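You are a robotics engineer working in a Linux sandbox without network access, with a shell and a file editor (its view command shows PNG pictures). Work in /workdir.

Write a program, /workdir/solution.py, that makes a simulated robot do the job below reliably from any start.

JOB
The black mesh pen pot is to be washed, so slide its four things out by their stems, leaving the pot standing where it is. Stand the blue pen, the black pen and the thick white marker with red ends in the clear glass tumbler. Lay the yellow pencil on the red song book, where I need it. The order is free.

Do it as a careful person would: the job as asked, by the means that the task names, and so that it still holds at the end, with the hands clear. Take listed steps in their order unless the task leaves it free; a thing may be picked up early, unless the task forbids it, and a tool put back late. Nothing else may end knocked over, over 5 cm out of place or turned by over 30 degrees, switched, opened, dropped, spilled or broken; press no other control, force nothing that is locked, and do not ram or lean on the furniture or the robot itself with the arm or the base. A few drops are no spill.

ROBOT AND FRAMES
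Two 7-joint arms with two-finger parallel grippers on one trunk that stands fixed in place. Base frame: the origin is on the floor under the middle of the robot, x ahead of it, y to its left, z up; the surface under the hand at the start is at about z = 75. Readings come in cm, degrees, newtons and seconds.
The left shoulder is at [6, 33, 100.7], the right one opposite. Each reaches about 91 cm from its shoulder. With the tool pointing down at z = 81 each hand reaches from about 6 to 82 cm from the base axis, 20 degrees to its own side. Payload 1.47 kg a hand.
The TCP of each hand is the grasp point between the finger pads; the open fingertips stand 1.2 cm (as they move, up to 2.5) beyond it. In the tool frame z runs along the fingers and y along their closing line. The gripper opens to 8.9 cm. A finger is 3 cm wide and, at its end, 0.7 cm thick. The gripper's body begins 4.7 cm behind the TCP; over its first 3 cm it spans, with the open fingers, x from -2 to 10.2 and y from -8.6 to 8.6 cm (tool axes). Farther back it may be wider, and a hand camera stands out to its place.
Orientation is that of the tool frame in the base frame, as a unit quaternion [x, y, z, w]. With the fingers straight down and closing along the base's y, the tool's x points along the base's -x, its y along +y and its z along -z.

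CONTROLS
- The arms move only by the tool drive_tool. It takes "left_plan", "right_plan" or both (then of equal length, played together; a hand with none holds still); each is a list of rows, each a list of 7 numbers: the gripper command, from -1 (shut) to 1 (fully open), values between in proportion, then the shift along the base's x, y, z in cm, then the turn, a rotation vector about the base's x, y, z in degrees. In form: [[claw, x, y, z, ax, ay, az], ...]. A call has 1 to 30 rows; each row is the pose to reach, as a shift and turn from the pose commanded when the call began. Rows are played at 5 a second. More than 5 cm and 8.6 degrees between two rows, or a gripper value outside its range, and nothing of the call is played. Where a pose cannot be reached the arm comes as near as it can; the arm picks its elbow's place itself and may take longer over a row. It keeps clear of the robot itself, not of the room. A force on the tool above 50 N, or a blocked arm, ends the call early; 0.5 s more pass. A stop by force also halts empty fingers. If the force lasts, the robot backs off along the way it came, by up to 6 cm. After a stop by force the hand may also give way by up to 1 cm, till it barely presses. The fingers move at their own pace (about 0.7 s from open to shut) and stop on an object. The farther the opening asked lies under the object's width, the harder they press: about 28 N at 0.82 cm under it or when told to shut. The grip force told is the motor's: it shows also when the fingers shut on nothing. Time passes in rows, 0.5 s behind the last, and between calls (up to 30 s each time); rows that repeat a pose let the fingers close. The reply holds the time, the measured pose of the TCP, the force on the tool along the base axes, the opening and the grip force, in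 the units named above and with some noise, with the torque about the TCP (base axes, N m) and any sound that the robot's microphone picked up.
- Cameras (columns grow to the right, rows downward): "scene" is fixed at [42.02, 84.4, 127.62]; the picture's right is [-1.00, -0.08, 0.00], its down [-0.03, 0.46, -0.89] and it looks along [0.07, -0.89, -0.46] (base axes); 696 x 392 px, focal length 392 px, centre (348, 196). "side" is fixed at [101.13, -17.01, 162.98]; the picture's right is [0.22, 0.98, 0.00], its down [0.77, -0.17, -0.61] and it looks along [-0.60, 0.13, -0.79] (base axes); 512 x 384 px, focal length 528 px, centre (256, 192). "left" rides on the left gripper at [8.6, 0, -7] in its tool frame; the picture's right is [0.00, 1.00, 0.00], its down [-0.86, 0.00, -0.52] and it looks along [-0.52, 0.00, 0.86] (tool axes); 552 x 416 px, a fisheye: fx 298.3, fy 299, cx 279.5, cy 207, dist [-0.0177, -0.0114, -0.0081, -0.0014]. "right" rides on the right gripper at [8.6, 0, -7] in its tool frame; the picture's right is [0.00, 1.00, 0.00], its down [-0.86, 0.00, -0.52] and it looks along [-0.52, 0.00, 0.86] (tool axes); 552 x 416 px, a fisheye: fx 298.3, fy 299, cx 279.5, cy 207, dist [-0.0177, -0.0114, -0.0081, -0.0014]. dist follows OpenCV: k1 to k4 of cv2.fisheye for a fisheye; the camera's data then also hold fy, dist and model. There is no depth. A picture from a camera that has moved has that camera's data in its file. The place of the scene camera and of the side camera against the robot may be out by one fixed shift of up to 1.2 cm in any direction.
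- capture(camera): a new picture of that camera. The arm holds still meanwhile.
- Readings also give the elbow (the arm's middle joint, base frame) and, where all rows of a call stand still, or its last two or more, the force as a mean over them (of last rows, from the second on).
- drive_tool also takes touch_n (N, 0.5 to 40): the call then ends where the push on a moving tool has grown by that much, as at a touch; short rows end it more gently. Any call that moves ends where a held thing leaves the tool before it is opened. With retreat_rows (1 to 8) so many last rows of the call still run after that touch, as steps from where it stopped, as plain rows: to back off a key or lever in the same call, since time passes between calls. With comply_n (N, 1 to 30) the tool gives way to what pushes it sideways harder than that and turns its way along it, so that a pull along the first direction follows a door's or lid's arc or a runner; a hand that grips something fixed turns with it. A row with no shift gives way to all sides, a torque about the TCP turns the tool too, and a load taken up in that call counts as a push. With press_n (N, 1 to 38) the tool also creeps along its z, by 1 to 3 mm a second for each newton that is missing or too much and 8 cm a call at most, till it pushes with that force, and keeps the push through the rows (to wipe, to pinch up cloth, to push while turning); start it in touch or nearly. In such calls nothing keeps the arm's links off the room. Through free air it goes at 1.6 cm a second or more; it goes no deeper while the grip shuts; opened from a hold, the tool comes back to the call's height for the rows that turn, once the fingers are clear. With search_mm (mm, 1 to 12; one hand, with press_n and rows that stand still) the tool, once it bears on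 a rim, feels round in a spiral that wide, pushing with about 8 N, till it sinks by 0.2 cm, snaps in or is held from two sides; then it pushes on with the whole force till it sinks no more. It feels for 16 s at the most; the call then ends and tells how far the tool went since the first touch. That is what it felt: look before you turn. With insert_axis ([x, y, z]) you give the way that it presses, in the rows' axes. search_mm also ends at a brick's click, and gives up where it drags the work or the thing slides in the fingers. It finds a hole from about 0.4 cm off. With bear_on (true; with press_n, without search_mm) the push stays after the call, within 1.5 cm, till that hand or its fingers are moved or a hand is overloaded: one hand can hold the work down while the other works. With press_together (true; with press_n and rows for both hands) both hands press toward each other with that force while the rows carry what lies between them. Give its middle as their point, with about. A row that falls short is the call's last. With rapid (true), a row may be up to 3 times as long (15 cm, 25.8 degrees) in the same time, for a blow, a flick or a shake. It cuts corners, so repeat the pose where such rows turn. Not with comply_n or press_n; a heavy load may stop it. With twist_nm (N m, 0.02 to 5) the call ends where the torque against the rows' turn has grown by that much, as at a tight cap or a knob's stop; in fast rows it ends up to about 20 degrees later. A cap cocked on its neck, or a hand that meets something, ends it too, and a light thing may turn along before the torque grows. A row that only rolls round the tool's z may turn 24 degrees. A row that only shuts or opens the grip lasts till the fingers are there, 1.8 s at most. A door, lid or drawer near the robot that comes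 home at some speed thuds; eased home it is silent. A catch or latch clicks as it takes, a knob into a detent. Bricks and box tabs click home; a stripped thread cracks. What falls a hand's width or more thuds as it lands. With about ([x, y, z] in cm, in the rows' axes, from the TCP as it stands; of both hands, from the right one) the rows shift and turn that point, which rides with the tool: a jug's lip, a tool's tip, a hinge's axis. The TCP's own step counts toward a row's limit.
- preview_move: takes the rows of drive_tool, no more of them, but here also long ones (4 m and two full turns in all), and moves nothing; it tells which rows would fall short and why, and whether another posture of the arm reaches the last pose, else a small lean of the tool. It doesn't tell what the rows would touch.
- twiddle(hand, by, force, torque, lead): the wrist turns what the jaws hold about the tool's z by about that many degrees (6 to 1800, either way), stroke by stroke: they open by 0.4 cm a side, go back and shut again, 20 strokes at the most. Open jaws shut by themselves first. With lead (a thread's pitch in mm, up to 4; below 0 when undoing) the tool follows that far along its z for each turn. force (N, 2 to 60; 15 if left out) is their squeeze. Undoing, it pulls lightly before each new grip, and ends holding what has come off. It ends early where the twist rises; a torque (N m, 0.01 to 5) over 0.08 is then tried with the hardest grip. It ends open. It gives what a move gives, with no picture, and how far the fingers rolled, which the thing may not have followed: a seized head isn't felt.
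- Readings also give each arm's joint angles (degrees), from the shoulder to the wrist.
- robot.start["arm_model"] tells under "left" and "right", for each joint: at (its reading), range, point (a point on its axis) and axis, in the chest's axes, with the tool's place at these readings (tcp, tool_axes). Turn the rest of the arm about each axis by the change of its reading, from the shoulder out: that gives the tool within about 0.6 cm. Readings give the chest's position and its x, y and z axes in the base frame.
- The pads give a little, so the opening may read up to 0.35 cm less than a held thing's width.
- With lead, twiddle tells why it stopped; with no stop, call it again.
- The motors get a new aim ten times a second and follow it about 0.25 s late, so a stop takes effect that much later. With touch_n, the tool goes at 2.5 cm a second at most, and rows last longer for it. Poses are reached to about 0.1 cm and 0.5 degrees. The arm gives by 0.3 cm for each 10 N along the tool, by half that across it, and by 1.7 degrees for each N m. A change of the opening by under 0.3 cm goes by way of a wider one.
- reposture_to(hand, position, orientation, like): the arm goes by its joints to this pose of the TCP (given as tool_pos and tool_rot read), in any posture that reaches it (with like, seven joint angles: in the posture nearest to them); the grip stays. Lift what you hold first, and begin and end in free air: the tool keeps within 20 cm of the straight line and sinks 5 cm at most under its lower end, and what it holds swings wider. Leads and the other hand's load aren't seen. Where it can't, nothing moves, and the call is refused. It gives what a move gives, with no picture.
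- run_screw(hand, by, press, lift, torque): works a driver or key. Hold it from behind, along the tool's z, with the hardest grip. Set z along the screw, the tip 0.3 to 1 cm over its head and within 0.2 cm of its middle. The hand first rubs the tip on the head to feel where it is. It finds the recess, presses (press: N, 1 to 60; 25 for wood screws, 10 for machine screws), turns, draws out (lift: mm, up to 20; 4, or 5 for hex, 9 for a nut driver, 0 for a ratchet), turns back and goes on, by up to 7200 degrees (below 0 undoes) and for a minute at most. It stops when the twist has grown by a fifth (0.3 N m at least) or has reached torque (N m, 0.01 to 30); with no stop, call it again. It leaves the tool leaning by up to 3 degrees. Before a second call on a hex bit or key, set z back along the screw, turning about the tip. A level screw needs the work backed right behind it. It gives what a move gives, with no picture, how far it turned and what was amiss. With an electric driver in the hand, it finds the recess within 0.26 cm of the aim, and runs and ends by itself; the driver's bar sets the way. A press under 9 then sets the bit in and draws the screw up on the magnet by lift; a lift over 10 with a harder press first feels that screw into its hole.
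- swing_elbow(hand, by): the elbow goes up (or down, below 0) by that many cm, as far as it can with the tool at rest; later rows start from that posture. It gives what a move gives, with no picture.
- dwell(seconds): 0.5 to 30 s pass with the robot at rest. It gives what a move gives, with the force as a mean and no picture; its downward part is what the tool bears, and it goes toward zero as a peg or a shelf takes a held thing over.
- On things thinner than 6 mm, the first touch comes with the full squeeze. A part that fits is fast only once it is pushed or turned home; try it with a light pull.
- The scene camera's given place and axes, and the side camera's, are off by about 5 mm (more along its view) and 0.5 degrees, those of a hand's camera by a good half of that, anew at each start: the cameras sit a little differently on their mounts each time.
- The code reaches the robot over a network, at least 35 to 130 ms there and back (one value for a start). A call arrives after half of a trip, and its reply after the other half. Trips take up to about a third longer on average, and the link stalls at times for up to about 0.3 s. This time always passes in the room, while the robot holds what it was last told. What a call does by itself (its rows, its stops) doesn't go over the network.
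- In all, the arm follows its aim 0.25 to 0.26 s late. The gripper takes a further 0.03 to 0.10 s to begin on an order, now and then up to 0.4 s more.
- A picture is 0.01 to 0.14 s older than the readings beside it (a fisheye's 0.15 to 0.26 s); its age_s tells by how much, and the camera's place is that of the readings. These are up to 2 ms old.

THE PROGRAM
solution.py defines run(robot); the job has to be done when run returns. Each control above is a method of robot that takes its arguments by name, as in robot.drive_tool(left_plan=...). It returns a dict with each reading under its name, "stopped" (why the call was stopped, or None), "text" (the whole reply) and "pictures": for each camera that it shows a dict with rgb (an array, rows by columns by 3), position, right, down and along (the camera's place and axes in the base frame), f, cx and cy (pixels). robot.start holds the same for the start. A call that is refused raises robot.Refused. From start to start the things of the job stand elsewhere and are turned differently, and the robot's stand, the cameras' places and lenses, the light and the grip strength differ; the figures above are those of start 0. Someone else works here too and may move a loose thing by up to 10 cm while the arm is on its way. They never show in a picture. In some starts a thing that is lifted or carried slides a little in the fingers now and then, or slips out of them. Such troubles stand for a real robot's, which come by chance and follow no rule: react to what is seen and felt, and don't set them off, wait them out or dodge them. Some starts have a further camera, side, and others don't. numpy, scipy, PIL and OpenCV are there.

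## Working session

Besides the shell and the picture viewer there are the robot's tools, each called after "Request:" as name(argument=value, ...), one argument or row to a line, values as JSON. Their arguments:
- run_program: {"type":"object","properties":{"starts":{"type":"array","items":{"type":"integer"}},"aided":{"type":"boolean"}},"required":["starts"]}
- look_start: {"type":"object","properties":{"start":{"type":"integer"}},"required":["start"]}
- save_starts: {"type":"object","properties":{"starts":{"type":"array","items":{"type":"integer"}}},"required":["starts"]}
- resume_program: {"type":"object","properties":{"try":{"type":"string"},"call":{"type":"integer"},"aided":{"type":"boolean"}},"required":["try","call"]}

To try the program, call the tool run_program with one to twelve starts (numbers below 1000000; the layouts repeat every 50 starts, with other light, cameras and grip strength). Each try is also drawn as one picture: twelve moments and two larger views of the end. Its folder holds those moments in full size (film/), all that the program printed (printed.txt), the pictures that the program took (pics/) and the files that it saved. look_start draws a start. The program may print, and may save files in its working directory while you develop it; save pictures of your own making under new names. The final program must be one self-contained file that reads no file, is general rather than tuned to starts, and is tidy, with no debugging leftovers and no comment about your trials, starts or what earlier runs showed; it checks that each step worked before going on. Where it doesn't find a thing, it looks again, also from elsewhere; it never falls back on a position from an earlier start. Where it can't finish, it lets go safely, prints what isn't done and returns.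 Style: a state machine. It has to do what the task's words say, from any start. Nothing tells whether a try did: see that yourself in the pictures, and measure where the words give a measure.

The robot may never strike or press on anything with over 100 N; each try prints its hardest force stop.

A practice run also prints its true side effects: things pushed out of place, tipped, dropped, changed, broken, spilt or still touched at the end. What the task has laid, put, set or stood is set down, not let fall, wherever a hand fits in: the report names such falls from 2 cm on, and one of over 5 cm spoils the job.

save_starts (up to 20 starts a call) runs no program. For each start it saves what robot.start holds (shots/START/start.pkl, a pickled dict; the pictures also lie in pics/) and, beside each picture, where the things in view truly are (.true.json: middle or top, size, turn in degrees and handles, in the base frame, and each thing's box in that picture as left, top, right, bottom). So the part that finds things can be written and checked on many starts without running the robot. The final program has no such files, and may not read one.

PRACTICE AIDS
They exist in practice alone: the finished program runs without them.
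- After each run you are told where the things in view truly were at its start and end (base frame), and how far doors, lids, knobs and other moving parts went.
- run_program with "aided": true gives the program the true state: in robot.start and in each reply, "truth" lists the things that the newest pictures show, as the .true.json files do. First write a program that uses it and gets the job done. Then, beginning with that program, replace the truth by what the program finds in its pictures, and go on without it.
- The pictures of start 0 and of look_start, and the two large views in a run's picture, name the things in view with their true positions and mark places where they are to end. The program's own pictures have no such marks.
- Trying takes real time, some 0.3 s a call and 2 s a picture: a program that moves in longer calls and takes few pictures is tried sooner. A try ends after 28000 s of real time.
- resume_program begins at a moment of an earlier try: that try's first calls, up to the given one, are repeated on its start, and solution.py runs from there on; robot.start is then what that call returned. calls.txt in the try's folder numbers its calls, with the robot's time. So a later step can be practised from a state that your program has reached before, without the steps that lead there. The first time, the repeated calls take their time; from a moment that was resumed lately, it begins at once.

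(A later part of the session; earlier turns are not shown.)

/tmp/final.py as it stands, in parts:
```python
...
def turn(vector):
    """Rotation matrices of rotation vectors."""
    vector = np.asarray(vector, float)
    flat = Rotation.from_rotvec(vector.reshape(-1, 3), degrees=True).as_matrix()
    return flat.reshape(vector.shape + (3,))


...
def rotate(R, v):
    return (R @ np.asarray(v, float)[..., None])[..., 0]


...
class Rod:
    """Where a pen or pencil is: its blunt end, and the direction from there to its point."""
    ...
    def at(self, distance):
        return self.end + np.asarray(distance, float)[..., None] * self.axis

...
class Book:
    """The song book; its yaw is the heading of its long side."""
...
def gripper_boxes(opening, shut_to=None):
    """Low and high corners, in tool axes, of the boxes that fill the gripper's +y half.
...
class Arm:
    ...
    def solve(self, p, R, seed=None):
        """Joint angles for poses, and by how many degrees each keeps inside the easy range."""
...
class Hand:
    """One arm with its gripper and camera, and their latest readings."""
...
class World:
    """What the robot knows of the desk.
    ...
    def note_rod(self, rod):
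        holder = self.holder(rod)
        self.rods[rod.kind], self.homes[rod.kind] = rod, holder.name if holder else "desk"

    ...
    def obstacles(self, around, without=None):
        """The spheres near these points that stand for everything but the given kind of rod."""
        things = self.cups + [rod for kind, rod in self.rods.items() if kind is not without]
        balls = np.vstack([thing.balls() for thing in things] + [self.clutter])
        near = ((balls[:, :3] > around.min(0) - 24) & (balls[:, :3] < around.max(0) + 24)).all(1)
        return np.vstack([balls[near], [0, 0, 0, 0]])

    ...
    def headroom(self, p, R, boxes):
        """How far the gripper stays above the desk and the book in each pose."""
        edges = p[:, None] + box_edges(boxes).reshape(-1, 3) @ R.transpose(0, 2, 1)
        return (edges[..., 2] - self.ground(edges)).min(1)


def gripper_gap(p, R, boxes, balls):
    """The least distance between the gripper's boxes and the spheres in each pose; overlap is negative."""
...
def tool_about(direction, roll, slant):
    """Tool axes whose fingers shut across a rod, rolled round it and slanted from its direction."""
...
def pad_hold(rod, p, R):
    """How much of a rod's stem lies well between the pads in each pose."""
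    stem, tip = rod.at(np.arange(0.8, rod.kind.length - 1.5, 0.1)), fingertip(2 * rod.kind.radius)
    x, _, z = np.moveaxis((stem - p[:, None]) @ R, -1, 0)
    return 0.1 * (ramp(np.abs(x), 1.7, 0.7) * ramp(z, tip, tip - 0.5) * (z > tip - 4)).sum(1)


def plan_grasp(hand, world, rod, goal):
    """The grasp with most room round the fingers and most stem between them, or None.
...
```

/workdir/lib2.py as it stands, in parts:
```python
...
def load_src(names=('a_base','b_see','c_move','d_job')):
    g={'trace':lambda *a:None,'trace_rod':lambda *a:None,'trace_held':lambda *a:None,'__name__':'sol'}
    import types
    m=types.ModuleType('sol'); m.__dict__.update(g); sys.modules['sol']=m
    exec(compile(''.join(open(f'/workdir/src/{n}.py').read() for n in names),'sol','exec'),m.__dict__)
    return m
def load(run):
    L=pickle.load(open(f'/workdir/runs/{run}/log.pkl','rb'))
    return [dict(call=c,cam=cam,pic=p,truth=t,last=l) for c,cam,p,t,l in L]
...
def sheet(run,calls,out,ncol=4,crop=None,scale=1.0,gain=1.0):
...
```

```bash
cd /workdir && cat src/d_job.py
```

```text
# ---------------------------------------------------------------- the job

class State(Enum):
    SURVEY = auto()
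    CHOOSE = auto()
    LOCATE = auto()
    SEARCH = auto()
    GRASP = auto()
    DRAW_OUT = auto()
    CARRY = auto()
    SIGHT_GOAL = auto()
    FIND_GOAL = auto()
    SET_DOWN = auto()
    RELEASE = auto()
    VERIFY = auto()
    LET_GO = auto()
    REVIEW = auto()
    FINISH = auto()
    DONE = auto()


# Viewpoints are (swing round the target from the arm's own bearing, pitch below the horizon).
ROUND_A_CUP = ((-22, 50), (-75, 50), (-140, 72), (140, 72), (75, 50), (25, 50))
OVER_THE_DESK = ((-25, 62), (-85, 62), (85, 62), (25, 62))
# Each overview is a distance ahead and the distances sideways that each hand looks at.
OVERVIEWS = ((57, (34, 10)), (64, (44, 22, 0)), (48, (46, 24, 2)))

LEAST_STANDING_SCORE = 0.05
LEAST_LYING_SCORE = 0.14
MAX_ATTEMPTS = 12
MAX_APPROACHES = 6


class Job:
    """The state machine. Each state is the method of its name and returns the next state."""

    def __init__(self, robot):
        self.hands = [Hand(robot, "left"), Hand(robot, "right")]
        self.hand = self.hands[0]
        self.world = World()
        self.unsure = {POT.name, TUMBLER.name, Book.name}
        self.attempts = Counter()
        self.set_down_by_hand, self.just_measured = set(), set()
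        self.last_seen = {}
        self.overviews = self.approaches = 0
        self.goal_sighted = self.goal_found = self.lowered_before = self.reviewed = False
        self.kind = self.goal = self.move = self.doubted = None

    def run(self):
        state = State.SURVEY
        while state is not State.DONE:
            trace('##', state.name, self.kind and self.kind.name)
            state = getattr(self, state.name.lower())()

    # ---- moving

    def travel(self, hand, pose, joints):
        """Take the hand through free air to a pose; true if it got there."""
        self.just_measured.clear()
        way = plan_route(hand, self.world, pose, joints)
        if way is None:
            hand.rise_to(DESK + 30)
            way = plan_route(hand, self.world, pose, joints)
        return way is not None and hand.drive(way, step=4.0, settle=1)

    def park(self, hand):
        if not hand.parked:
            side = -hand.arm.mirror
            pose = np.array([36.0, 38 * side, 110.0]), tool_axes(45 * side, 0)
            hand.raise_elbow()
            hand.parked = self.travel(hand, pose, hand.arm.solve(pose[0][None], pose[1][None])[0][0])

    def use(self, hand):
        """Make this the working hand, with the other one out of its way."""
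        for other in self.hands:
            if other is not hand:
                self.park(other)
        self.hand = hand

    def use_hand_near(self, point):
        """Change an empty hand for the other if this point lies well over on that one's side."""
        if self.hand.held is None and point[1] * self.hand.arm.mirror > 16:
            self.use(self.hands[int(point[1] < 0)])

    def hands_for(self, kind):
        """Both hands, the one on the side of this kind's goal first."""
        on_left = getattr(self.world, kind.goal).centre[1] > self.world.pot.centre[1]
        return self.hands if on_left else self.hands[::-1]

    # ---- looking

    def look_at(self, target, viewpoints, distance=25):
        """Pictures of a point by the working hand, in the order that turns its wrist least."""
        hand, views = self.hand, []
        if hand.held is None:
            hand.asked_opening = FULL_OPENING
            hand.raise_elbow()
        for swing, pitch in viewpoints[::-1] if hand.joints[6] > 0 else viewpoints:
            bearing = hand.arm.bearing(target) + hand.arm.mirror * swing
            planned = plan_view(hand, self.world, target, bearing, pitch, distance)
            if planned and self.travel(hand, *planned):
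                views.append(hand.look())
        return views

    def overview(self):
        """Pictures of the whole desk from high above, by both hands and from new places each time."""
        ahead, sideways = OVERVIEWS[self.overviews % len(OVERVIEWS)]
        self.overviews += 1
        views = []
        for hand in self.hands[::-1]:
            self.use(hand)
            for y in sideways:
                views += self.look_at(np.array([ahead, -hand.arm.mirror * y, DESK]), ((-30, 72),), 42)
        return views

    def find(self, views, thing, near=None, not_at=()):
        """The pot, the tumbler or the book as these pictures show it, or None."""
        if not views:
            return None
        if thing.name == Book.name:
            return find_book(views, near)
        others = [cup.centre for cup in self.world.cups if cup.name != thing.name]
        return find_cup(views, thing, near, [*not_at, *others])

    def look_closely(self, thing):
        """Measure a cup or the book from all round, following it if it is moved; gives the pictures."""
        self.use_hand_near(thing.centre)
        for rounds_left in (2, 1, 0):
            if thing.name == Book.name:
                views = self.look_at(thing.point(Book.top), OVER_THE_DESK, 28)
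            else:
                views = self.look_at(thing.point(thing.rim), ROUND_A_CUP)
            found = self.find(views, thing, thing.centre)
            if found is None:
                break
            agreeing = [view for view in views if still_there(view, found) is not False]
            steady = views[-1] in agreeing and len(agreeing) >= len(views) - 1
            if len(agreeing) > 2 and (not rounds_left or steady and apart(found.centre, thing.centre) < 4):
                self.world.note(found if thing.name == Book.name else self.hand.measure_cup(agreeing, found))
                self.unsure.discard(thing.name)
                return agreeing
            thing = self.find(views[-1:], thing, thing.centre) or found
            self.world.note(thing)
        self.unsure.add(thing.name)
        return []

    def inspect(self, name):
        """Look closely at a cup or the book, and note which of the rods it holds."""
        world = self.world
        views = self.look_closely(getattr(world, name))
        thing = getattr(world, name)
        for kind in KINDS:
            in_hand = kind is self.kind and self.hand.still_holds()
            if not views or in_hand or world.homes[kind] not in (name, None):
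                continue
            self.last_seen.setdefault(kind, thing.centre)
            if name == Book.name:
                rod = self.find_lying(views, kind, thing.point(DESK), 15)
            else:
                rod = self.find_standing(views, kind, thing)
            self.note(kind, rod)
            if rod:
                self.just_measured.add(kind)

    def note(self, kind, rod):
        """Note where a rod has been found, or that it has not."""
        if rod is None:
            self.world.forget(kind)
        else:
            self.world.note_rod(rod)
            self.last_seen[kind] = rod.middle

    def discount_others(self, views, kind):
        """Keep what is known to be something else from being taken for the black pen."""
        if kind is BLACK_PEN:
            others = [rod.balls() for other, rod in self.world.rods.items() if other is not kind]
            balls = np.vstack(others + [cup.dark_parts() for cup in self.world.cups])
            for view in views:
                view.discount(balls)

    def find_standing(self, views, kind, cup):
        self.discount_others(views, kind)
        box = cup.point(DESK) - [9, 9, 0], cup.point(DESK + 19) + [9, 9, 0]
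        rod = find_rod(views, kind, *box, standing_in(cup, kind))
        trace_rod('rod in ' + cup.name, kind, rod)
        least = LEAST_STANDING_SCORE * (0.5 if self.world.homes[kind] == cup.name else 1)
        return rod if rod and rod.score > least and cup.holds(rod) else None

    def find_lying(self, views, kind, point=None, reach=0, least=LEAST_LYING_SCORE):
        """A rod that lies within reach of a point, or anywhere on the desk; or None."""
        self.discount_others(views, kind)
        for view in views:
            view.discount(self.world.marks, view.maps)
        if point is None:
            box = np.array([*WORK_AREA[0], DESK + kind.radius]), np.array([*WORK_AREA[1], Book.top + 1])
        else:
            box = point - [reach, reach, 0], point + [reach, reach, 13]
        rod = find_rod(views, kind, *box, lying_about(kind, self.world.book))
        trace_rod('rod lying %d' % len(views), kind, rod)
        return rod if rod and rod.score > least else None

    def inspect_spot(self, place):
        """Look closely for the wanted rod round a place on the desk."""
        point = np.array([*np.clip(place[:2], *WORK_AREA), DESK])
        self.use_hand_near(point)
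        self.world.forget(self.kind)
        views = self.look_at(point, OVER_THE_DESK, 28)
        if len(views) > 1:
            self.note(self.kind, self.find_lying(views, self.kind, point, 16))
        if self.world.homes[self.kind] in ("desk", Book.name):
            self.just_measured.add(self.kind)

    def scan_desk(self):
        """Look for the wanted rod from high above, and closely at the likeliest place."""
        views = self.overview()
        rod = self.find_lying(views, self.kind, least=0.0) if views else None
        if rod:
            self.inspect_spot(rod.middle)

    def looks_unmoved(self, rod):
        """Whether one more picture shows a rod, or the cup that holds it, where it was measured."""
        view, holder = self.hand.look(), self.world.holder(rod)
        verdict = still_there(view, holder) if isinstance(holder, Cup) else None
        if verdict is None:
            verdict = rod_scores([view], rod.kind, rod.end[None], rod.axis[None])[0] > LEAST_STANDING_SCORE
        trace('   ready', verdict)
        return verdict

    def is_placed(self, kind):
        return kind in self.set_down_by_hand and self.world.homes[kind] == kind.goal

    def head_for(self, goal):
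        """Begin to take the held rod to the thing of this name."""
        self.goal, self.approaches = goal, 0
        self.goal_sighted = self.goal_found = self.lowered_before = False

    def lost(self):
        """The rod has left the fingers: rise clear of wherever it fell, and look for it."""
        print(f"The {self.kind.name} slipped out of the fingers.")
        self.last_seen[self.kind] = self.hand.dropped_at
        self.hand.rise_to(DESK + 23)
        return State.SEARCH

    # ---- the states

    def survey(self):
        """Find the pot, the tumbler and the book from above, and make sure of each from close by."""
        world = self.world
        for _ in OVERVIEWS:
            views, rejected = self.overview(), {name: [] for name in self.unsure}
            for _ in range(2):
                for thing in (POT, TUMBLER, Book):
                    if thing.name in self.unsure:
                        setattr(world, thing.name, self.find(views, thing, not_at=rejected[thing.name]))
                if world.pot and world.tumbler and world.book and not self.attempts:
                    world.marks, world.clutter = find_others(views, world.book, world.cups)
                for thing in (world.book, world.tumbler, world.pot):
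                    if thing and thing.name in self.unsure:
                        rejected[thing.name].append(thing.centre)
                        self.inspect(thing.name)
                if not self.unsure:
                    return State.CHOOSE
        print("Not found: the " + " and the ".join(sorted(self.unsure)) + ".")
        return State.FINISH

    def choose(self):
        """Take the next rod that is not in its place; one that keeps failing waits for the others."""
        left = [kind for kind in KINDS if not self.is_placed(kind) and self.attempts[kind] < MAX_ATTEMPTS]
        if not left:
            return State.FINISH if self.reviewed else State.REVIEW
        if self.unsure:
            return State.SURVEY
        self.kind = min(left, key=lambda kind: self.attempts[kind] // 3)
        self.attempts[self.kind] += 1
        self.use(self.hands_for(self.kind)[0])
        return State.LOCATE

    def locate(self):
        """Measure the wanted rod where it was last seen, at first in the pot."""
        home = self.world.homes[self.kind]
        if self.kind in self.just_measured:
            return State.GRASP
        if home == "desk":
            self.inspect_spot(self.last_seen[self.kind])
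        elif home:
            self.inspect(home)
        if self.unsure:
            return State.CHOOSE
        return State.GRASP if self.world.homes[self.kind] else State.SEARCH

    def search(self):
        """Look for a missing rod: where it was last and in both cups, then all over the desk."""
        place = self.last_seen[self.kind]
        looks = [(apart(cup.centre, place), partial(self.inspect, cup.name)) for cup in self.world.cups]
        looks += [(11, partial(self.inspect_spot, place)), (np.inf, self.scan_desk)]
        for _, look in sorted(looks, key=lambda pair: pair[0]):
            look()
            if self.world.homes[self.kind]:
                return State.CHOOSE
        self.attempts[self.kind] += 3
        return State.CHOOSE

    def grasp(self):
        """Come up to the stem, see that it is still there, and shut the fingers on it.

        A fallen rod that no hand can take all the way to its goal goes by way of the pot.
        """
        world, kind = self.world, self.kind
        rod = world.rods[kind]
        goals = [kind.goal] + [POT.name] * (world.homes[kind] not in (POT.name, kind.goal))
        for goal, hand in product(goals, self.hands_for(kind)):
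            self.move = move = plan_grasp(hand, world, rod, getattr(world, goal))
            if move:
                break
        else:
            self.attempts[kind] += 2
            self.just_measured.clear()
            return State.CHOOSE
        self.use(hand)
        hand.raise_elbow()
        hand.asked_opening = move.opening
        if not self.travel(hand, move.ready, move.joints):
            return State.CHOOSE
        measured_twice = self.doubted is not None and apart(self.doubted.ends, rod.ends).max() < 1
        if not self.looks_unmoved(rod) and not measured_twice:
            self.doubted = replace(rod)
            return State.CHOOSE
        arrived = hand.drive([move.pose], step=0.4, touch_n=4)
        if arrived or np.linalg.norm(hand.pose[0] - move.pose[0]) < 0.9:
            hand.grip(0.0)
            world.forget(kind)
            trace('   shut', hand.opening, hand.pose[0] - move.pose[0])
            if kind.gauge[0] < hand.opening < kind.gauge[1]:
                hand.held = rod.in_tool(hand.pose)
                hand.held.end[1] = hand.held.axis[1] = 0
                self.set_down_by_hand.discard(kind)
                self.head_for(goal)
                return State.DRAW_OUT
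            hand.grip(move.opening)
        hand.drive([move.ready], step=1.0)
        return State.CHOOSE

    def draw_out(self):
        """Slide the rod out along its own line until its foot is well over the rim."""
        self.hand.shift(self.move.lift, step=1.2, settle=1)
        return State.CARRY if self.hand.still_holds() else self.lost()

    def carry(self):
        """Bring the rod over its goal, and see that the goal is still there."""
        hand = self.hand
        goal = getattr(self.world, self.goal)
        self.approaches += 1
        self.move = move = plan_set_down(hand.arm, hand.upright_joints(), self.world, hand.held, goal)
        if move is None or self.approaches > MAX_APPROACHES:
            return State.LET_GO
        too_level_to_see = move.ready[1][2, 2] > -0.6
        if too_level_to_see and not self.goal_sighted:
            return State.SIGHT_GOAL
        arrived = self.travel(hand, move.ready, move.joints)
        if not hand.still_holds():
            return self.lost()
        if not arrived:
            return State.CARRY
        verdict = still_there(hand.look(), goal)
        trace_held(hand)
        if verdict is None:
            return State.SET_DOWN if self.goal_sighted else State.SIGHT_GOAL
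        return State.SET_DOWN if verdict or self.goal_found else State.FIND_GOAL

    def sight_goal(self):
        """Turn the camera on the goal, with the rod in hand, to see that it is still there."""
        hand, goal = self.hand, getattr(self.world, self.goal)
        target, closing = goal.point(DESK + 5), hand.pose[1][:, 1]
        facing = np.degrees(np.arctan2(-closing[0], closing[1]))
        swing = (hand.arm.mirror * (facing - hand.arm.bearing(target)) + 180) % 360 - 180
        views = self.look_at(target, [(np.copysign(np.clip(abs(swing), 30, 150), swing), 70)], 30)
        if not hand.still_holds():
            return self.lost()
        self.goal_sighted = any(still_there(view, goal) for view in views)
        return State.CARRY if self.goal_sighted else State.FIND_GOAL

    def find_goal(self):
        """The goal is not seen where it was: measure it anew from all round."""
        self.inspect(self.goal)
        if not self.hand.still_holds():
            return self.lost()
        self.goal_sighted = self.goal_found = self.goal not in self.unsure
        return State.CARRY if self.goal_found else State.LET_GO

    def set_down(self):
        """Lower the rod until it is felt to bear, at about the height where it should.

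        A rod that has slid in the fingers bears sooner; far too soon is believed only the second time.
        """
        hand, (p, R) = self.hand, self.move.pose
        goal = getattr(self.world, self.goal)
        firm = 6 if goal.name == Book.name else 2.5
        if hand.drive([(p + 1.5 * UP, R)], step=0.5, touch_n=firm + 1.5):
            hand.drive([(p - 1.5 * UP, R)], step=0.2, touch_n=firm)
        trace('   set', hand.stopped, hand.pose[0] - p, 'w', hand.opening)
        if not hand.still_holds():
            return self.lost()
        height = hand.pose[0][2] - p[2]
        bears = hand.stopped and height < (6.0 if self.lowered_before else 3.5)
        verdict = still_there(hand.look(), goal)
        in_place = verdict or (height > -0.7 and (verdict is None or self.goal_found))
        if bears and in_place:
            return State.RELEASE
        self.lowered_before = True
        hand.drive([self.move.ready], step=1.5)
        if not hand.still_holds():
            return self.lost()
        return State.CARRY if verdict else State.FIND_GOAL

    def release(self):
        """Open the fingers a little and draw them back along their own line."""
        hand = self.hand
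        rod, hand.held = hand.held.in_base(hand.pose), None
        self.world.rods[self.kind], self.world.homes[self.kind] = rod, self.goal
        self.last_seen[self.kind] = rod.middle
        self.set_down_by_hand.add(self.kind)
        hand.grip(self.move.opening)
        hand.shift(-4.5 * hand.pose[1][:, 2], step=1.0)
        hand.shift(4 * UP, step=2.0)
        return State.VERIFY

    def verify(self):
        """See that the rod has stayed where it was set down, and the earlier ones too."""
        self.inspect(self.goal)
        return State.CHOOSE

    def let_go(self):
        """The goal cannot be served: stand the rod back in the pot, or set it down where it is."""
        hand = self.hand
        self.attempts[self.kind] += 2
        if self.goal != POT.name:
            self.head_for(POT.name)
            return State.CARRY
        hand.shift((DESK - hand.pose[0][2]) * UP, step=0.5, touch_n=3)
        self.last_seen[self.kind], hand.held = hand.pose[0], None
        hand.grip(4.0)
        hand.rise_to(DESK + 23)
        return State.CHOOSE

    def review(self):
        """Look once more at each goal that was not the last to be seen."""
        self.reviewed = True
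        for name in {kind.goal for kind in KINDS} - {self.goal} - self.unsure:
            self.inspect(name)
        return State.CHOOSE

    def finish(self):
        for hand in self.hands:
            self.park(hand)
        undone = [kind for kind in KINDS if not self.is_placed(kind)]
        for kind in undone:
            if self.world.homes[kind] == kind.goal:
                print(f"Not done properly: the {kind.name} is at the {kind.goal}, but it fell there.")
            else:
                print(f"Not done: the {kind.name} was not brought to the {kind.goal}.")
        if not undone:
            print("Done: the three pens stand in the tumbler and the pencil lies on the book.")
        return State.DONE


def run(robot):
    Job(robot).run()
```

```bash
cd /workdir && cat src/z_dev.py lib2.py build.py ed.py; ls runs/016_start108 runs/016_start108/film
```

```text
# ================================================================ development harness
import pickle as _pickle, time as _time
np.set_printoptions(precision=2, suppress=True, linewidth=250)
_F = open('trace.txt', 'w'); _TRUTH = {}; _LOG = []; _NOW = [0.0, 0]
def trace(*a): print('[%5.1f %3d]' % tuple(_NOW), *a, file=_F, flush=True)
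def trace_rod(tag, kind, rod):
    if rod is None: return trace(tag, kind.name, None)
    name = {'marker': 'marker pen', 'pencil': 'pencil'}.get(kind.name, 'pen')
    c = [t for t in _TRUTH.get('now', []) if t['name'] == name]
    e = ''
    if c:
        t = min(c, key=lambda t: np.linalg.norm(t['centre'] - rod.middle))
        e = 'ERR %s true z %s yaw %s tilt %s' % (rod.middle - t['centre'], t['foot_top_z'], t['yaw'], t['tilt'])
    trace(tag, kind.name, 'score %.2f' % rod.score, 'mid', rod.middle, 'axis', rod.axis, e)
def trace_held(hand):
    guess = hand.held.in_base(hand.pose)
    trace_rod('   held slide w %.2f' % hand.opening, guess.kind, guess)
class _Spy:
    def __init__(self, robot): self._r = robot; self.start = robot.start; self.Refused = robot.Refused; self._seen = {}
    def __getattr__(self, name):
        def call(**kw):
            r = getattr(self._r, name)(**kw)
            _NOW[1] += 1; _NOW[0] = r.get('time', _NOW[0])
            if 'truth' in r and name == 'capture':
                _TRUTH['now'] = r['truth']
                for t in r['truth']:
                    if t['name'] in ('tumbler', 'song book', 'pen pot'):
                        old = self._seen.get(t['name'])
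                        if old is None or np.linalg.norm(np.array(old) - t['centre']) > 0.25:
                            trace('TRUE', t['name'], old, '->', t['centre'], t['yaw']); self._seen[t['name']] = t['centre']
            if name == 'capture':
                _LOG.append((_NOW[1], kw['camera'], dict(r['pictures'][kw['camera']], rgb=cv2.imencode('.png', r['pictures'][kw['camera']]['rgb'])[1]), r.get('truth'), self._last))
            else:
                self._last = {k: v for k, v in r.items() if k not in ('pictures', 'truth', 'text')}
                extra = [l for l in r['text'].split('\n') if not l.startswith(('left', 'right', 'chest', 'time'))]
                if extra: trace('   says', extra)
            return r
        return call
_OPT = dict(o.split('=') for o in DEV_OPTIONS if o)
_RNG = [None]; _DONE = set(); _BLIND = [0]
def _chance(key, name):
    if key in _DONE: return False
    _DONE.add(key)
    return _RNG[0].random() < float(_OPT.get(name, 0))
_travel = Job.travel
def _dropping(self, hand, pose, joints):
    if hand.held is not None and _chance(('drop', self.kind), 'drop'):
        way = plan_route(hand, self.world, pose, joints)
        hand.drive(way[:int(len(way) * _RNG[0].uniform(0.1, 0.9)) + 1], step=2.2)
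        trace('REHEARSED DROP', hand.pose[0]); print('(rehearsed drop)')
        hand.grip(3.0); hand.grip(0.0)
        return False
    return _travel(self, hand, pose, joints)
Job.travel = _dropping
def _mislead(self, name):
    thing = getattr(self.world, name)
    while True:
        centre = thing.centre + heading(_RNG[0].uniform(0, 360))[:2] * _RNG[0].uniform(2, 10)
        if all(apart(centre, c.centre) > 10 for c in self.world.cups if c.name != name): break
    trace('REHEARSED MISBELIEF', name, thing.centre, '->', centre, 'blind', _BLIND[0]); print('(rehearsed misbelief)')
    self.world.note(replace(thing, centre=centre))
_grasp, _carry, _there, _trials = Job.grasp, Job.carry, still_there, grasp_trials
def _grasp2(self):
    if self.world.homes[self.kind] == 'pot' and _chance(('pot', self.kind), 'movepot'):
        _BLIND[0] = int(_RNG[0].random() < 0.3); _mislead(self, 'pot')
    return _grasp(self)
def _carry2(self):
    if _chance(('goal', self.kind), 'move'):
        _BLIND[0] = int(_RNG[0].random() < 0.4); _mislead(self, self.goal)
    return _carry(self)
def still_there(view, thing):
    if _BLIND[0]: _BLIND[0] = 0; return True
    return _there(view, thing)
def grasp_trials(rod, standing):
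    rows = list(_trials(rod, standing))
    return [r for r in rows if standing or 'slant' not in _OPT or abs(r[2]) <= float(_OPT['slant'])]
Job.grasp, Job.carry = _grasp2, _carry2
_run = run
def run(robot):
    t = _time.process_time(); _RNG[0] = np.random.default_rng(int(robot.start['pictures']['left']['rgb'].sum()))
    try: _run(_Spy(robot))
    finally:
        trace('cpu', _time.process_time() - t); _pickle.dump(_LOG, open('log.pkl', 'wb'))
import pickle, cv2, numpy as np, sys
np.set_printoptions(precision=2, suppress=True, linewidth=250)
def load_src(names=('a_base','b_see','c_move','d_job')):
    g={'trace':lambda *a:None,'trace_rod':lambda *a:None,'trace_held':lambda *a:None,'__name__':'sol'}
    import types
    m=types.ModuleType('sol'); m.__dict__.update(g); sys.modules['sol']=m
    exec(compile(''.join(open(f'/workdir/src/{n}.py').read() for n in names),'sol','exec'),m.__dict__)
    return m
def load(run):
    L=pickle.load(open(f'/workdir/runs/{run}/log.pkl','rb'))
    return [dict(call=c,cam=cam,pic=p,truth=t,last=l) for c,cam,p,t,l in L]
def pic(e):
    return dict(e['pic'],rgb=cv2.imdecode(e['pic']['rgb'],1))
def sheet(run,calls,out,ncol=4,crop=None,scale=1.0,gain=1.0):
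    L={e['call']:e for e in load(run)}
    ims=[]
    for c in calls:
        c=min(L,key=lambda k:abs(k-c))
        im=pic(L[c])['rgb'][...,::-1].copy()
        if crop: im=im[crop[1]:crop[3],crop[0]:crop[2]]
        im=cv2.resize(im,None,fx=scale,fy=scale,interpolation=cv2.INTER_CUBIC if scale>1 else cv2.INTER_AREA)
        im=np.clip(im.astype(float)*gain,0,255).astype(np.uint8)
        cv2.putText(im,str(c),(4,16),0,0.5,(0,255,255),1)
        ims.append(im)
    while len(ims)%ncol: ims.append(np.zeros_like(ims[0]))
    cv2.imwrite(out,np.vstack([np.hstack(ims[i:i+ncol]) for i in range(0,len(ims),ncol)]))
import sys,re
src=''.join(open(f'src/{n}.py').read() for n in ('a_base','b_see','c_move','d_job'))
if sys.argv[1]=='dev': src+=open('src/z_dev.py').read().replace('DEV_OPTIONS',repr(sys.argv[2:]))
else: src=''.join(l for l in src.splitlines(True) if not re.match(r'\s*trace(_rod|_held)?\(',l) and not l.rstrip().endswith('#dev'))
compile(src,'solution.py','exec')
open(sys.argv[2] if len(sys.argv)>2 and sys.argv[1]!='dev' else 'solution.py','w').write(src)
A='/workdir/src/a_base.py'; B='/workdir/src/b_see.py'; C='/workdir/src/c_move.py'; D='/workdir/src/d_job.py'; Z='/workdir/src/z_dev.py'
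def sub(path, old, new, count=1):
    s=open(path).read()
    assert s.count(old)>=1, (path, old)
    open(path,'w').write(s.replace(old,new,count))
def between(path, start, stop, new):
    s=open(path).read()
    i=s.index(start); j=s.index(stop,i) if stop else len(s)
    open(path,'w').write(s[:i]+new+s[j:])
runs/016_start108:
calls.txt
film
film.png
log.pkl
pics
printed.txt
solution.py
trace.txt

runs/016_start108/film:
00_0s.png
01_24s.png
02_63s.png
03_90s.png
04_120s.png
05_158s.png
06_225s.png
07_281s.png
08_350s.png
09_438s.png
10_604s.png
11_679s.png
```

```bash
cd /workdir && python3 -c "
from lib2 import *
sheet('016_start108',[139,142,145,149,215,219,225,231],'v/s108.png',ncol=4,scale=0.8)
"; cat runs/016_start108/printed.txt
```

```text
(rehearsed drop)
The pencil slipped out of the fingers.
(rehearsed drop)
The black pen slipped out of the fingers.
Not done: the pencil was not brought to the book.
Not done: the black pen was not brought to the tumbler.
```

View /workdir/v/s108.png

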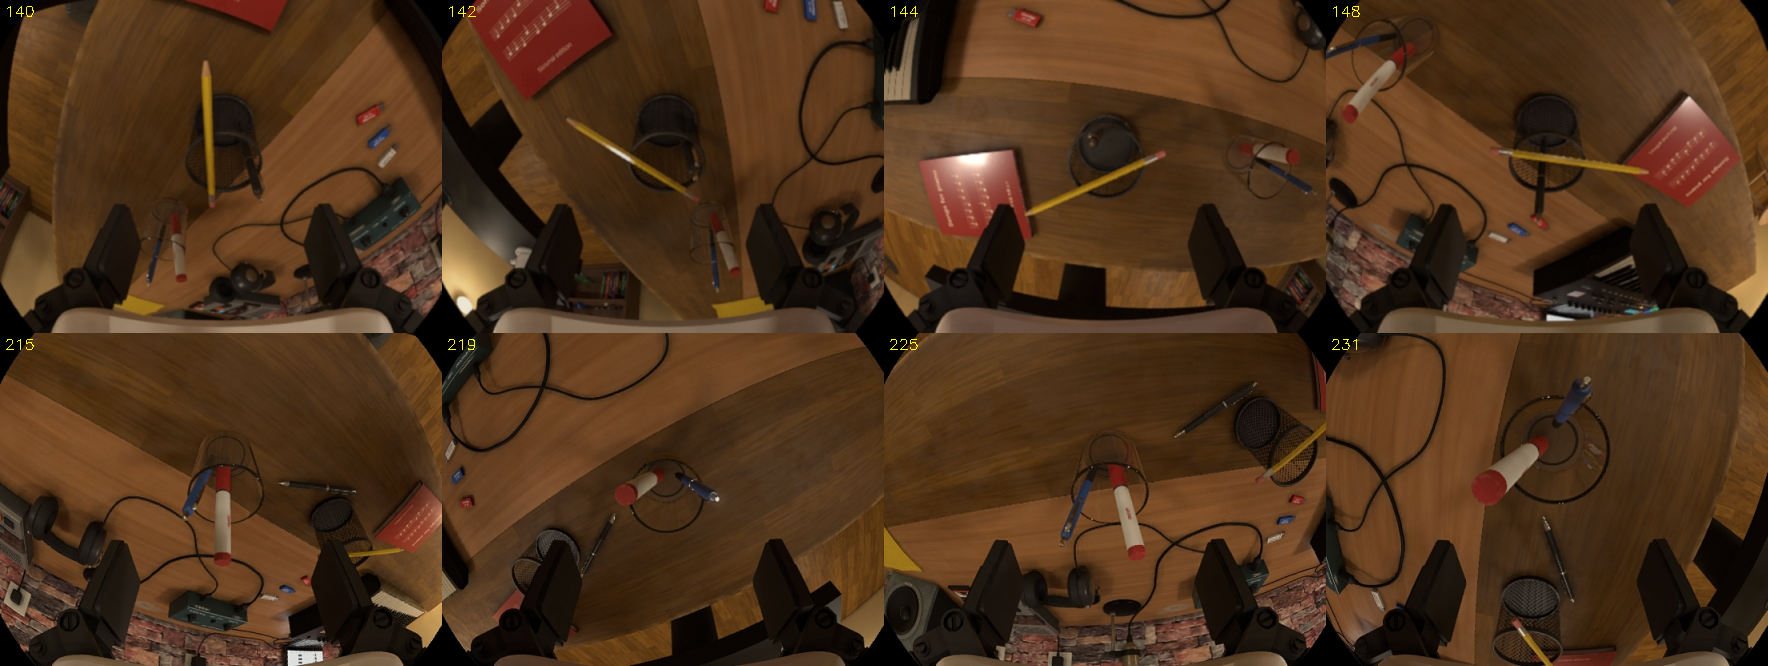

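```bash
cd /workdir && grep -E "TRUE" runs/016_start108/trace.txt; cat t_lying.py; ls shots | head -30
```

```text
[  5.6   4] TRUE song book None -> [47.8, 22.1, 75.7] 12.0
[  5.6   4] TRUE tumbler None -> [61.9, -21.7, 79.6] 27.0
[  5.6   4] TRUE pen pot None -> [60.0, 0.0, 79.9] -90.0
from lib2 import *
import time
from dataclasses import replace
S=load_src()
class R:
    def __init__(s,n): s.start=pickle.load(open(f'shots/{n}/start.pkl','rb')); s.start.setdefault('stopped',None)
rb=R(0); hands=[S.Hand(rb,'left'),S.Hand(rb,'right')]
rng=np.random.default_rng(int(sys.argv[1])); ok=0; n=0
for trial in range(int(sys.argv[2])):
    w=S.World(); px=rng.choice([55,60,65]); py=rng.choice([-5,0,5])
    w.pot=replace(S.POT,centre=np.array([px,py],float))
    while True:
        c=np.array([px+rng.uniform(-15,3),py+rng.uniform(-42,-12)])
        if S.apart(c,w.pot.centre)>13: break
    w.tumbler=replace(S.TUMBLER,centre=c); w.book=S.Book(np.array([px+rng.uniform(-15,-8),py+rng.uniform(22,42)]),rng.uniform(0,180))
    kind=S.KINDS[trial%4]; goal=getattr(w,kind.goal)
    while True:
        mid=w.pot.centre+rng.uniform(0,1)*(goal.centre-w.pot.centre)+rng.normal(size=2)*8
        ax=S.heading(rng.uniform(0,360)); rod=S.Rod(kind,np.array([*mid,75+kind.radius])-ax*kind.length/2,ax)
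        pts=rod.at(np.linspace(0,kind.length,20))
        if min(S.apart(pts,w.pot.centre).min()-3.9,S.apart(pts,w.tumbler.centre).min()-3.0)<kind.radius or mid[0]<px-23: continue
        ins=w.book.inset(pts)
        if ins.max()>-0.5:
            if (ins>0).mean()<0.7: continue
            rod.end[2]+=1.4
        break
    w.note_rod(rod); t=time.process_time()
    mv=None
    for goal,h in S.product((goal,w.pot),(hands if kind.goal=='book' else hands[::-1])):
        mv=S.plan_grasp(h,w,rod,goal)
        if mv: break
    n+=1; route=None
    if mv:
        h.pose=(mv.pose[0]+mv.lift,mv.pose[1]); h.joints=mv.joints; h.held=rod.in_tool(mv.pose); h.opening=h.asked_opening=1; w.forget(kind)
        sd=S.plan_set_down(h.arm,h.upright_joints(),w,h.held,goal)
        route=sd and S.plan_route(h,w,sd.ready,sd.joints); ok+=bool(route)
    if not route or len(sys.argv)>3 or goal is w.pot or float(mv.text[3].split()[-3])<0.4:
        print(trial,kind.name,goal.name,'mid',rod.middle[:2].round(),'ax',ax[:2],'pot',w.pot.centre,'tum',w.tumbler.centre.round(),'%.1fs'%(time.process_time()-t),'NO GRASP' if not mv else ' '.join(map(str,mv.text[2:4]+mv.text[6:]))+(' NO ROUTE' if not route else ''))
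print(ok,n)
0
1
10
11
12
13
14
15
16
17
18
19
2
3
4
5
6
7
8
9
```

```bash
cd /workdir && cp -r src old/src6 && cat > t_108.py <<'E'
from lib2 import *
from dataclasses import replace
S=load_src(); S.trace=print
class R:
    def __init__(s,n): s.start=pickle.load(open(f'shots/{n}/start.pkl','rb')); s.start.setdefault('stopped',None)
rb=R(8); hands=[S.Hand(rb,'left'),S.Hand(rb,'right')]
w=S.World(); w.pot=replace(S.POT,centre=np.array([60.,0])); w.tumbler=replace(S.TUMBLER,centre=np.array([61.9,-21.7])); w.book=S.Book(np.array([47.8,22.1]),12)
k=S.BLACK_PEN
for sg in (1,-1):
    ax=sg*np.array([0.5,-0.866,0]); rod=S.Rod(k,np.array([57.6,-6.9,75.5])-ax*7.1,ax); w.note_rod(rod)
    for goal in (w.tumbler,w.pot,w.book):
        for h in hands: print(goal.name,h.side, bool(S.plan_grasp(h,w,rod,goal)))
E
python3 t_108.py; python3 t_lying.py 5 60
```

```text
no grasp black pen left best -inf 1.0
tumbler left False
no grasp black pen right best -inf 1.0
tumbler right False
no grasp black pen left best -inf 1.0
pot left False
no grasp black pen right best -inf 1.0
pot right False
no grasp black pen left best -inf 1.0
book left False
no grasp black pen right best -inf 1.0
book right False
no grasp black pen left best -inf 1.0
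tumbler left False
no grasp black pen right best -inf 1.0
tumbler right False
no grasp black pen left best -inf 1.0
pot left False
no grasp black pen right best -inf 1.0
pot right False
no grasp black pen left best -inf 1.0
book left False
no grasp black pen right best -inf 1.0
book right False
55 black pen pot mid [78.  9.] ax [0.55 0.83] pot [65.  0.] tum [ 66. -24.] 0.3s NO GRASP
59 60
```

```bash
cd /workdir && cat >> t_108.py <<'E'
print('---')
rod=w.rods[k]
T=np.array(list(S.product((0,1),(0,180,-12,12,168,192),[s*a for s in (-1,1) for a in (25,36,47,58,66,74,82,90)],(1.2,1.6,2.4,3.2,4,4.8,5.9,7.1))),float)
flipped,roll,slant,distance=T.T
direction=rod.axis*(1-2*flipped[:,None]); R=S.tool_about(direction,roll,slant)
p=rod.at(flipped*k.length)+distance[:,None]*direction-S.rotate(R,np.array([0,0,1.0]))
sunk=np.maximum(0.08-w.headroom(p,R,S.gripper_boxes(1.0)),0); p-=(sunk/np.maximum(-R[:,2,2],0.3))[:,None]*R[:,:,2]
balls=w.obstacles(p,without=k)
room=np.min([S.gripper_gap(p-d*R[:,:,2],R,S.gripper_boxes(2.2,1.0),balls) for d in (0,3,6)],0)
ok=(R[:,2,2]<-0.1)&(w.headroom(p,R,S.gripper_boxes(3.0))>0.03)
hold=S.pad_hold(rod,p,R)
for i in np.argsort(-np.where(ok,room,-9))[:25]:
    print(T[i],'room %.2f hold %.2f'%(room[i],hold[i]),p[i],R[i][:,2],[h.arm.solve(p[i][None],R[i][None])[1].round() for h in hands])
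E
python3 t_108.py | sed -n '/---/,$p'
```

```text
---
[  1.   12.  -36.    3.2] room 2.76 hold 0.00 [50.54  2.88 81.25] [ 0.51 -0.64 -0.57] [array([-13.]), array([49.])]
[  1.  192.   25.    1.2] room 2.69 hold 0.00 [50.76  3.65 78.54] [ 0.53 -0.74 -0.41] [array([-13.]), array([16.])]
[  1.  192.   25.    1.6] room 2.44 hold 0.00 [50.96  3.31 78.54] [ 0.53 -0.74 -0.41] [array([-13.]), array([16.])]
[  1.  12. -36.   4.] room 2.30 hold 0.00 [50.94  2.18 81.25] [ 0.51 -0.64 -0.57] [array([-13.]), array([51.])]
[  1.  192.   25.    2.4] room 1.96 hold 0.00 [51.36  2.61 78.54] [ 0.53 -0.74 -0.41] [array([-14.]), array([16.])]
[  0.   12.  -25.    1.2] room 1.94 hold 0.00 [ 70.33 -25.7   83.14] [-0.53  0.74 -0.41] [array([-99.]), array([-99.])]
[  1.   12.  -36.    4.8] room 1.77 hold 0.00 [51.34  1.49 81.25] [ 0.51 -0.64 -0.57] [array([-13.]), array([52.])]
[  0.   12.  -25.    1.6] room 1.62 hold 0.00 [ 70.13 -25.36  83.14] [-0.53  0.74 -0.41] [array([-99.]), array([-99.])]
[  1.  168.   25.    1.6] room 1.59 hold 0.00 [52.08  3.95 78.54] [ 0.38 -0.83 -0.41] [array([7.]), array([13.])]
[  1.  192.   25.    3.2] room 1.52 hold 0.00 [51.76  1.92 78.54] [ 0.53 -0.74 -0.41] [array([-15.]), array([16.])]
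[  1.    0.  -36.    3.2] room 1.28 hold 0.00 [51.92  2.94 80.92] [ 0.4  -0.7  -0.59] [array([6.]), array([37.])]
[  1.  -12.  -36.    3.2] room 1.21 hold 0.00 [52.66  4.1  81.25] [ 0.3  -0.76 -0.57] [array([21.]), array([18.])]
[  1.   12.  -36.    5.9] room 1.21 hold 0.00 [51.89  0.54 81.25] [ 0.51 -0.64 -0.57] [array([-14.]), array([53.])]
[  1.  180.   25.    1.2] room 1.06 hold 0.00 [52.18  2.5  77.81] [ 0.45 -0.78 -0.42] [array([-4.]), array([29.])]
[  0.   12.  -25.    2.4] room 1.05 hold 0.00 [ 69.73 -24.66  83.14] [-0.53  0.74 -0.41] [array([-99.]), array([-99.])]
[  0.  -12.  -25.    1.2] room 1.04 hold 0.00 [ 67.52 -27.33  83.14] [-0.38  0.83 -0.41] [array([-99.]), array([-99.])]
[  1.  168.   25.    2.4] room 0.95 hold 0.00 [52.48  3.26 78.54] [ 0.38 -0.83 -0.41] [array([6.]), array([15.])]
[  1. 192.  25.   4.] room 0.94 hold 0.00 [52.16  1.23 78.54] [ 0.53 -0.74 -0.41] [array([-15.]), array([15.])]
[  1.   0. -36.   4.] room 0.92 hold 0.00 [52.32  2.25 80.92] [ 0.4  -0.7  -0.59] [array([5.]), array([39.])]
[  1.   12.  -47.    1.2] room 0.91 hold 0.00 [52.23  0.84 79.16] [ 0.47 -0.51 -0.72] [array([-9.]), array([49.])]
[  1.   12.  -36.    7.1] room 0.82 hold 0.00 [52.49 -0.5  81.25] [ 0.51 -0.64 -0.57] [array([-14.]), array([55.])]
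[  1.  180.   25.    1.6] room 0.81 hold 0.00 [52.38  2.15 77.81] [ 0.45 -0.78 -0.42] [array([-5.]), array([30.])]
[  1.   12.  -47.    1.6] room 0.73 hold 0.00 [52.43  0.49 79.16] [ 0.47 -0.51 -0.72] [array([-9.]), array([49.])]
[  0.  -12.  -25.    1.6] room 0.70 hold 0.00 [ 67.32 -26.98  83.14] [-0.38  0.83 -0.41] [array([-99.]), array([-99.])]
[  0.    0.  -25.    1.2] room 0.57 hold 0.00 [ 68.43 -25.66  82.85] [-0.45  0.78 -0.42] [array([-99.]), array([-99.])]
```

```bash
cd /workdir && sed -i 's/for i in np.argsort(-np.where(ok,room,-9))/for i in np.argsort(-np.where(ok\&(hold>0.3),room,-9))/' t_108.py && python3 t_108.py | sed -n '/---/,$p'
```

```text
---
[  0.  180.   74.    5.9] room -0.07 hold 0.44 [58.54 -8.53 77.9 ] [-0.14  0.24 -0.96] [array([-99.]), array([36.])]
[  0.  180.   74.    7.1] room -0.08 hold 0.44 [57.94 -7.5  77.9 ] [-0.14  0.24 -0.96] [array([-14.]), array([35.])]
[  0.  180.   82.    1.2] room -0.40 hold 0.50 [ 60.71 -12.28  77.76] [-0.07  0.12 -0.99] [array([-99.]), array([34.])]
[  0.  180.   82.    1.6] room -0.47 hold 0.73 [ 60.51 -11.94  77.76] [-0.07  0.12 -0.99] [array([-99.]), array([33.])]
[  0.  180.   90.    5.9] room -0.47 hold 2.02 [58.2  -7.94 77.57] [ 0.  0. -1.] [array([10.]), array([30.])]
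[  0.  180.   82.    7.1] room -0.47 hold 1.00 [57.76 -7.17 77.76] [-0.07  0.12 -0.99] [array([8.]), array([32.])]
[  0.    0.  -82.    2.4] room -0.50 hold 1.00 [ 60.11 -11.24  77.76] [-0.07  0.12 -0.99] [array([-16.]), array([33.])]
[  0.    0.  -90.    1.2] room -0.54 hold 1.39 [ 60.55 -12.01  77.57] [-0.  0. -1.] [array([11.]), array([30.])]
[  0.  180.   74.    2.4] room -0.55 hold 0.43 [ 60.29 -11.57  77.9 ] [-0.14  0.24 -0.96] [array([-99.]), array([38.])]
[  0.  180.   82.    2.4] room -0.58 hold 1.00 [ 60.11 -11.24  77.76] [-0.07  0.12 -0.99] [array([-16.]), array([33.])]
[  0.    0.  -74.    3.2] room -0.58 hold 0.44 [ 59.89 -10.87  77.9 ] [-0.14  0.24 -0.96] [array([-99.]), array([38.])]
[  0.    0.  -82.    1.6] room -0.60 hold 0.73 [ 60.51 -11.94  77.76] [-0.07  0.12 -0.99] [array([-99.]), array([33.])]
[  0.  180.   82.    3.2] room -0.61 hold 1.00 [ 59.71 -10.55  77.76] [-0.07  0.12 -0.99] [array([-12.]), array([33.])]
[  0.   0. -74.   4.] room -0.61 hold 0.44 [ 59.49 -10.18  77.9 ] [-0.14  0.24 -0.96] [array([-99.]), array([37.])]
[  0.    0.  -90.    1.6] room -0.61 hold 1.71 [ 60.35 -11.66  77.57] [-0.  0. -1.] [array([14.]), array([30.])]
[  0.  180.   74.    4.8] room -0.63 hold 0.44 [59.09 -9.49 77.9 ] [-0.14  0.24 -0.96] [array([-99.]), array([37.])]
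[  0.  180.   74.    3.2] room -0.64 hold 0.44 [ 59.89 -10.87  77.9 ] [-0.14  0.24 -0.96] [array([-99.]), array([38.])]
[  0.    0.  -82.    7.1] room -0.64 hold 1.00 [57.76 -7.17 77.76] [-0.07  0.12 -0.99] [array([23.]), array([32.])]
[  0.    0.  -90.    5.9] room -0.64 hold 2.02 [58.2  -7.94 77.57] [-0.  0. -1.] [array([34.]), array([30.])]
[  0. 180.  74.   4.] room -0.65 hold 0.44 [ 59.49 -10.18  77.9 ] [-0.14  0.24 -0.96] [array([-99.]), array([37.])]
[  0. 180.  82.   4.] room -0.71 hold 1.00 [59.31 -9.86 77.76] [-0.07  0.12 -0.99] [array([2.]), array([33.])]
[  0.  180.   90.    1.6] room -0.71 hold 1.71 [ 60.35 -11.66  77.57] [ 0.  0. -1.] [array([9.]), array([30.])]
[  0.  180.   90.    1.2] room -0.71 hold 1.39 [ 60.55 -12.01  77.57] [ 0.  0. -1.] [array([8.]), array([30.])]
[  0.  180.   82.    5.9] room -0.73 hold 1.00 [58.36 -8.21 77.76] [-0.07  0.12 -0.99] [array([8.]), array([32.])]
[  0.  180.   82.    4.8] room -0.73 hold 1.00 [58.91 -9.17 77.76] [-0.07  0.12 -0.99] [array([8.]), array([32.])]
```

```bash
cd /workdir && cat >> t_108.py <<'E'
print('===')
T=np.array(list(S.product((0,1),(0,180),[s*a for s in (-1,1) for a in (66,74,82,90)],(1.6,2.4,3.2,4,4.8),(-30,-15,15,30))),float)
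flipped,roll,slant,distance,skew=T.T
direction=rod.axis*(1-2*flipped[:,None]); R=S.turn(skew[:,None]*S.UP)@S.tool_about(direction,roll,slant)
p=rod.at(flipped*k.length)+distance[:,None]*direction-S.rotate(R,np.array([0,0,1.0]))
sunk=np.maximum(0.08-w.headroom(p,R,S.gripper_boxes(1.0)),0); p-=(sunk/np.maximum(-R[:,2,2],0.3))[:,None]*R[:,:,2]
room=np.min([S.gripper_gap(p-d*R[:,:,2],R,S.gripper_boxes(4.0,1.0),balls) for d in (0,3,6)],0)
ok=(R[:,2,2]<-0.1)&(w.headroom(p,R,S.gripper_boxes(3.0))>0.03)
hold=S.pad_hold(rod,p,R)
for i in np.argsort(-np.where(ok&(hold>0.3),room,-9))[:15]:
    print(T[i],'room %.2f hold %.2f'%(room[i],hold[i]),p[i],R[i][:,2],[h.arm.solve(p[i][None],R[i][None])[1].round() for h in hands])
E
python3 t_108.py | sed -n '/===/,$p'
sed -e 's/rng.normal(size=2)\*8/rng.normal(size=2)*5/' t_lying.py > t_lying5.py; (python3 t_lying5.py 1 150 > /tmp/a1.txt & python3 t_lying5.py 2 150 > /tmp/a2.txt; wait); cat /tmp/a1.txt /tmp/a2.txt | cut -c1-190
```

```text
===
[  0.  180.   90.    1.6  15. ] room 0.94 hold 1.75 [ 60.35 -11.66  77.57] [ 0.  0. -1.] [array([-6.]), array([30.])]
[  0.    0.  -90.    1.6  30. ] room 0.84 hold 1.88 [ 60.35 -11.66  77.57] [-0.  0. -1.] [array([14.]), array([30.])]
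[  0.  180.   90.    1.6  30. ] room 0.84 hold 1.88 [ 60.35 -11.66  77.57] [ 0.  0. -1.] [array([-3.]), array([30.])]
[  0.  180.   90.    2.4  15. ] room 0.62 hold 2.08 [ 59.95 -10.97  77.57] [ 0.  0. -1.] [array([-6.]), array([30.])]
[  0.    0.  -82.    4.8  15. ] room 0.58 hold 1.04 [58.97 -9.12 77.76] [-0.1   0.1  -0.99] [array([7.]), array([36.])]
[  0.    0.  -74.    4.8  15. ] room 0.58 hold 0.45 [59.24 -9.38 77.9 ] [-0.19  0.19 -0.96] [array([-99.]), array([43.])]
[  0.  180.   82.    4.8  15. ] room 0.58 hold 1.04 [58.97 -9.12 77.76] [-0.1   0.1  -0.99] [array([-6.]), array([36.])]
[  0.    0.  -82.    2.4  30. ] room 0.52 hold 1.12 [ 60.22 -11.13  77.76] [-0.12  0.07 -0.99] [array([-99.]), array([39.])]
[  0.  180.   82.    2.4  30. ] room 0.52 hold 1.12 [ 60.22 -11.13  77.76] [-0.12  0.07 -0.99] [array([-99.]), array([33.])]
[  0.  180.   90.    2.4  30. ] room 0.51 hold 2.29 [ 59.95 -10.97  77.57] [ 0.  0. -1.] [array([-3.]), array([30.])]
[  0.    0.  -90.    2.4  30. ] room 0.51 hold 2.29 [ 59.95 -10.97  77.57] [-0.  0. -1.] [array([18.]), array([30.])]
[  0.    0.  -82.    3.2  30. ] room 0.51 hold 1.16 [ 59.82 -10.44  77.76] [-0.12  0.07 -0.99] [array([-16.]), array([39.])]
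[  0.  180.   82.    3.2  30. ] room 0.50 hold 1.16 [ 59.82 -10.44  77.76] [-0.12  0.07 -0.99] [array([-16.]), array([34.])]
[  0.  180.   90.    3.2  15. ] room 0.44 hold 2.09 [ 59.55 -10.28  77.57] [ 0.  0. -1.] [array([-6.]), array([30.])]
[  0. 180.  90.   4.  15.] room 0.41 hold 2.09 [59.15 -9.58 77.57] [ 0.  0. -1.] [array([-6.]), array([30.])]
73 blue pen tumbler mid [ 56. -12.] ax [0.17 0.99] pot [55.  0.] tum [ 50. -12.] 2.9s right roll 180 slant 66 dist 2.4 across 0.0 hold 0.25 room 0.55 [   8.   14.    0.  126.   38.   39. -10
138 pencil pot mid [71.  6.] ax [0.59 0.81] pot [65.  5.] tum [ 52. -24.] 0.2s NO GRASP
149 150
48 marker pot mid [60. -5.] ax [ 0.23 -0.97] pot [65.  0.] tum [ 67. -14.] 0.1s NO GRASP
92 marker pot mid [47. -5.] ax [0.73 0.68] pot [55.  5.] tum [ 43. -14.] 0.3s NO GRASP
116 marker pot mid [68.  1.] ax [0.67 0.74] pot [60.  0.] tum [ 53. -18.] 0.4s NO GRASP
147 150
```

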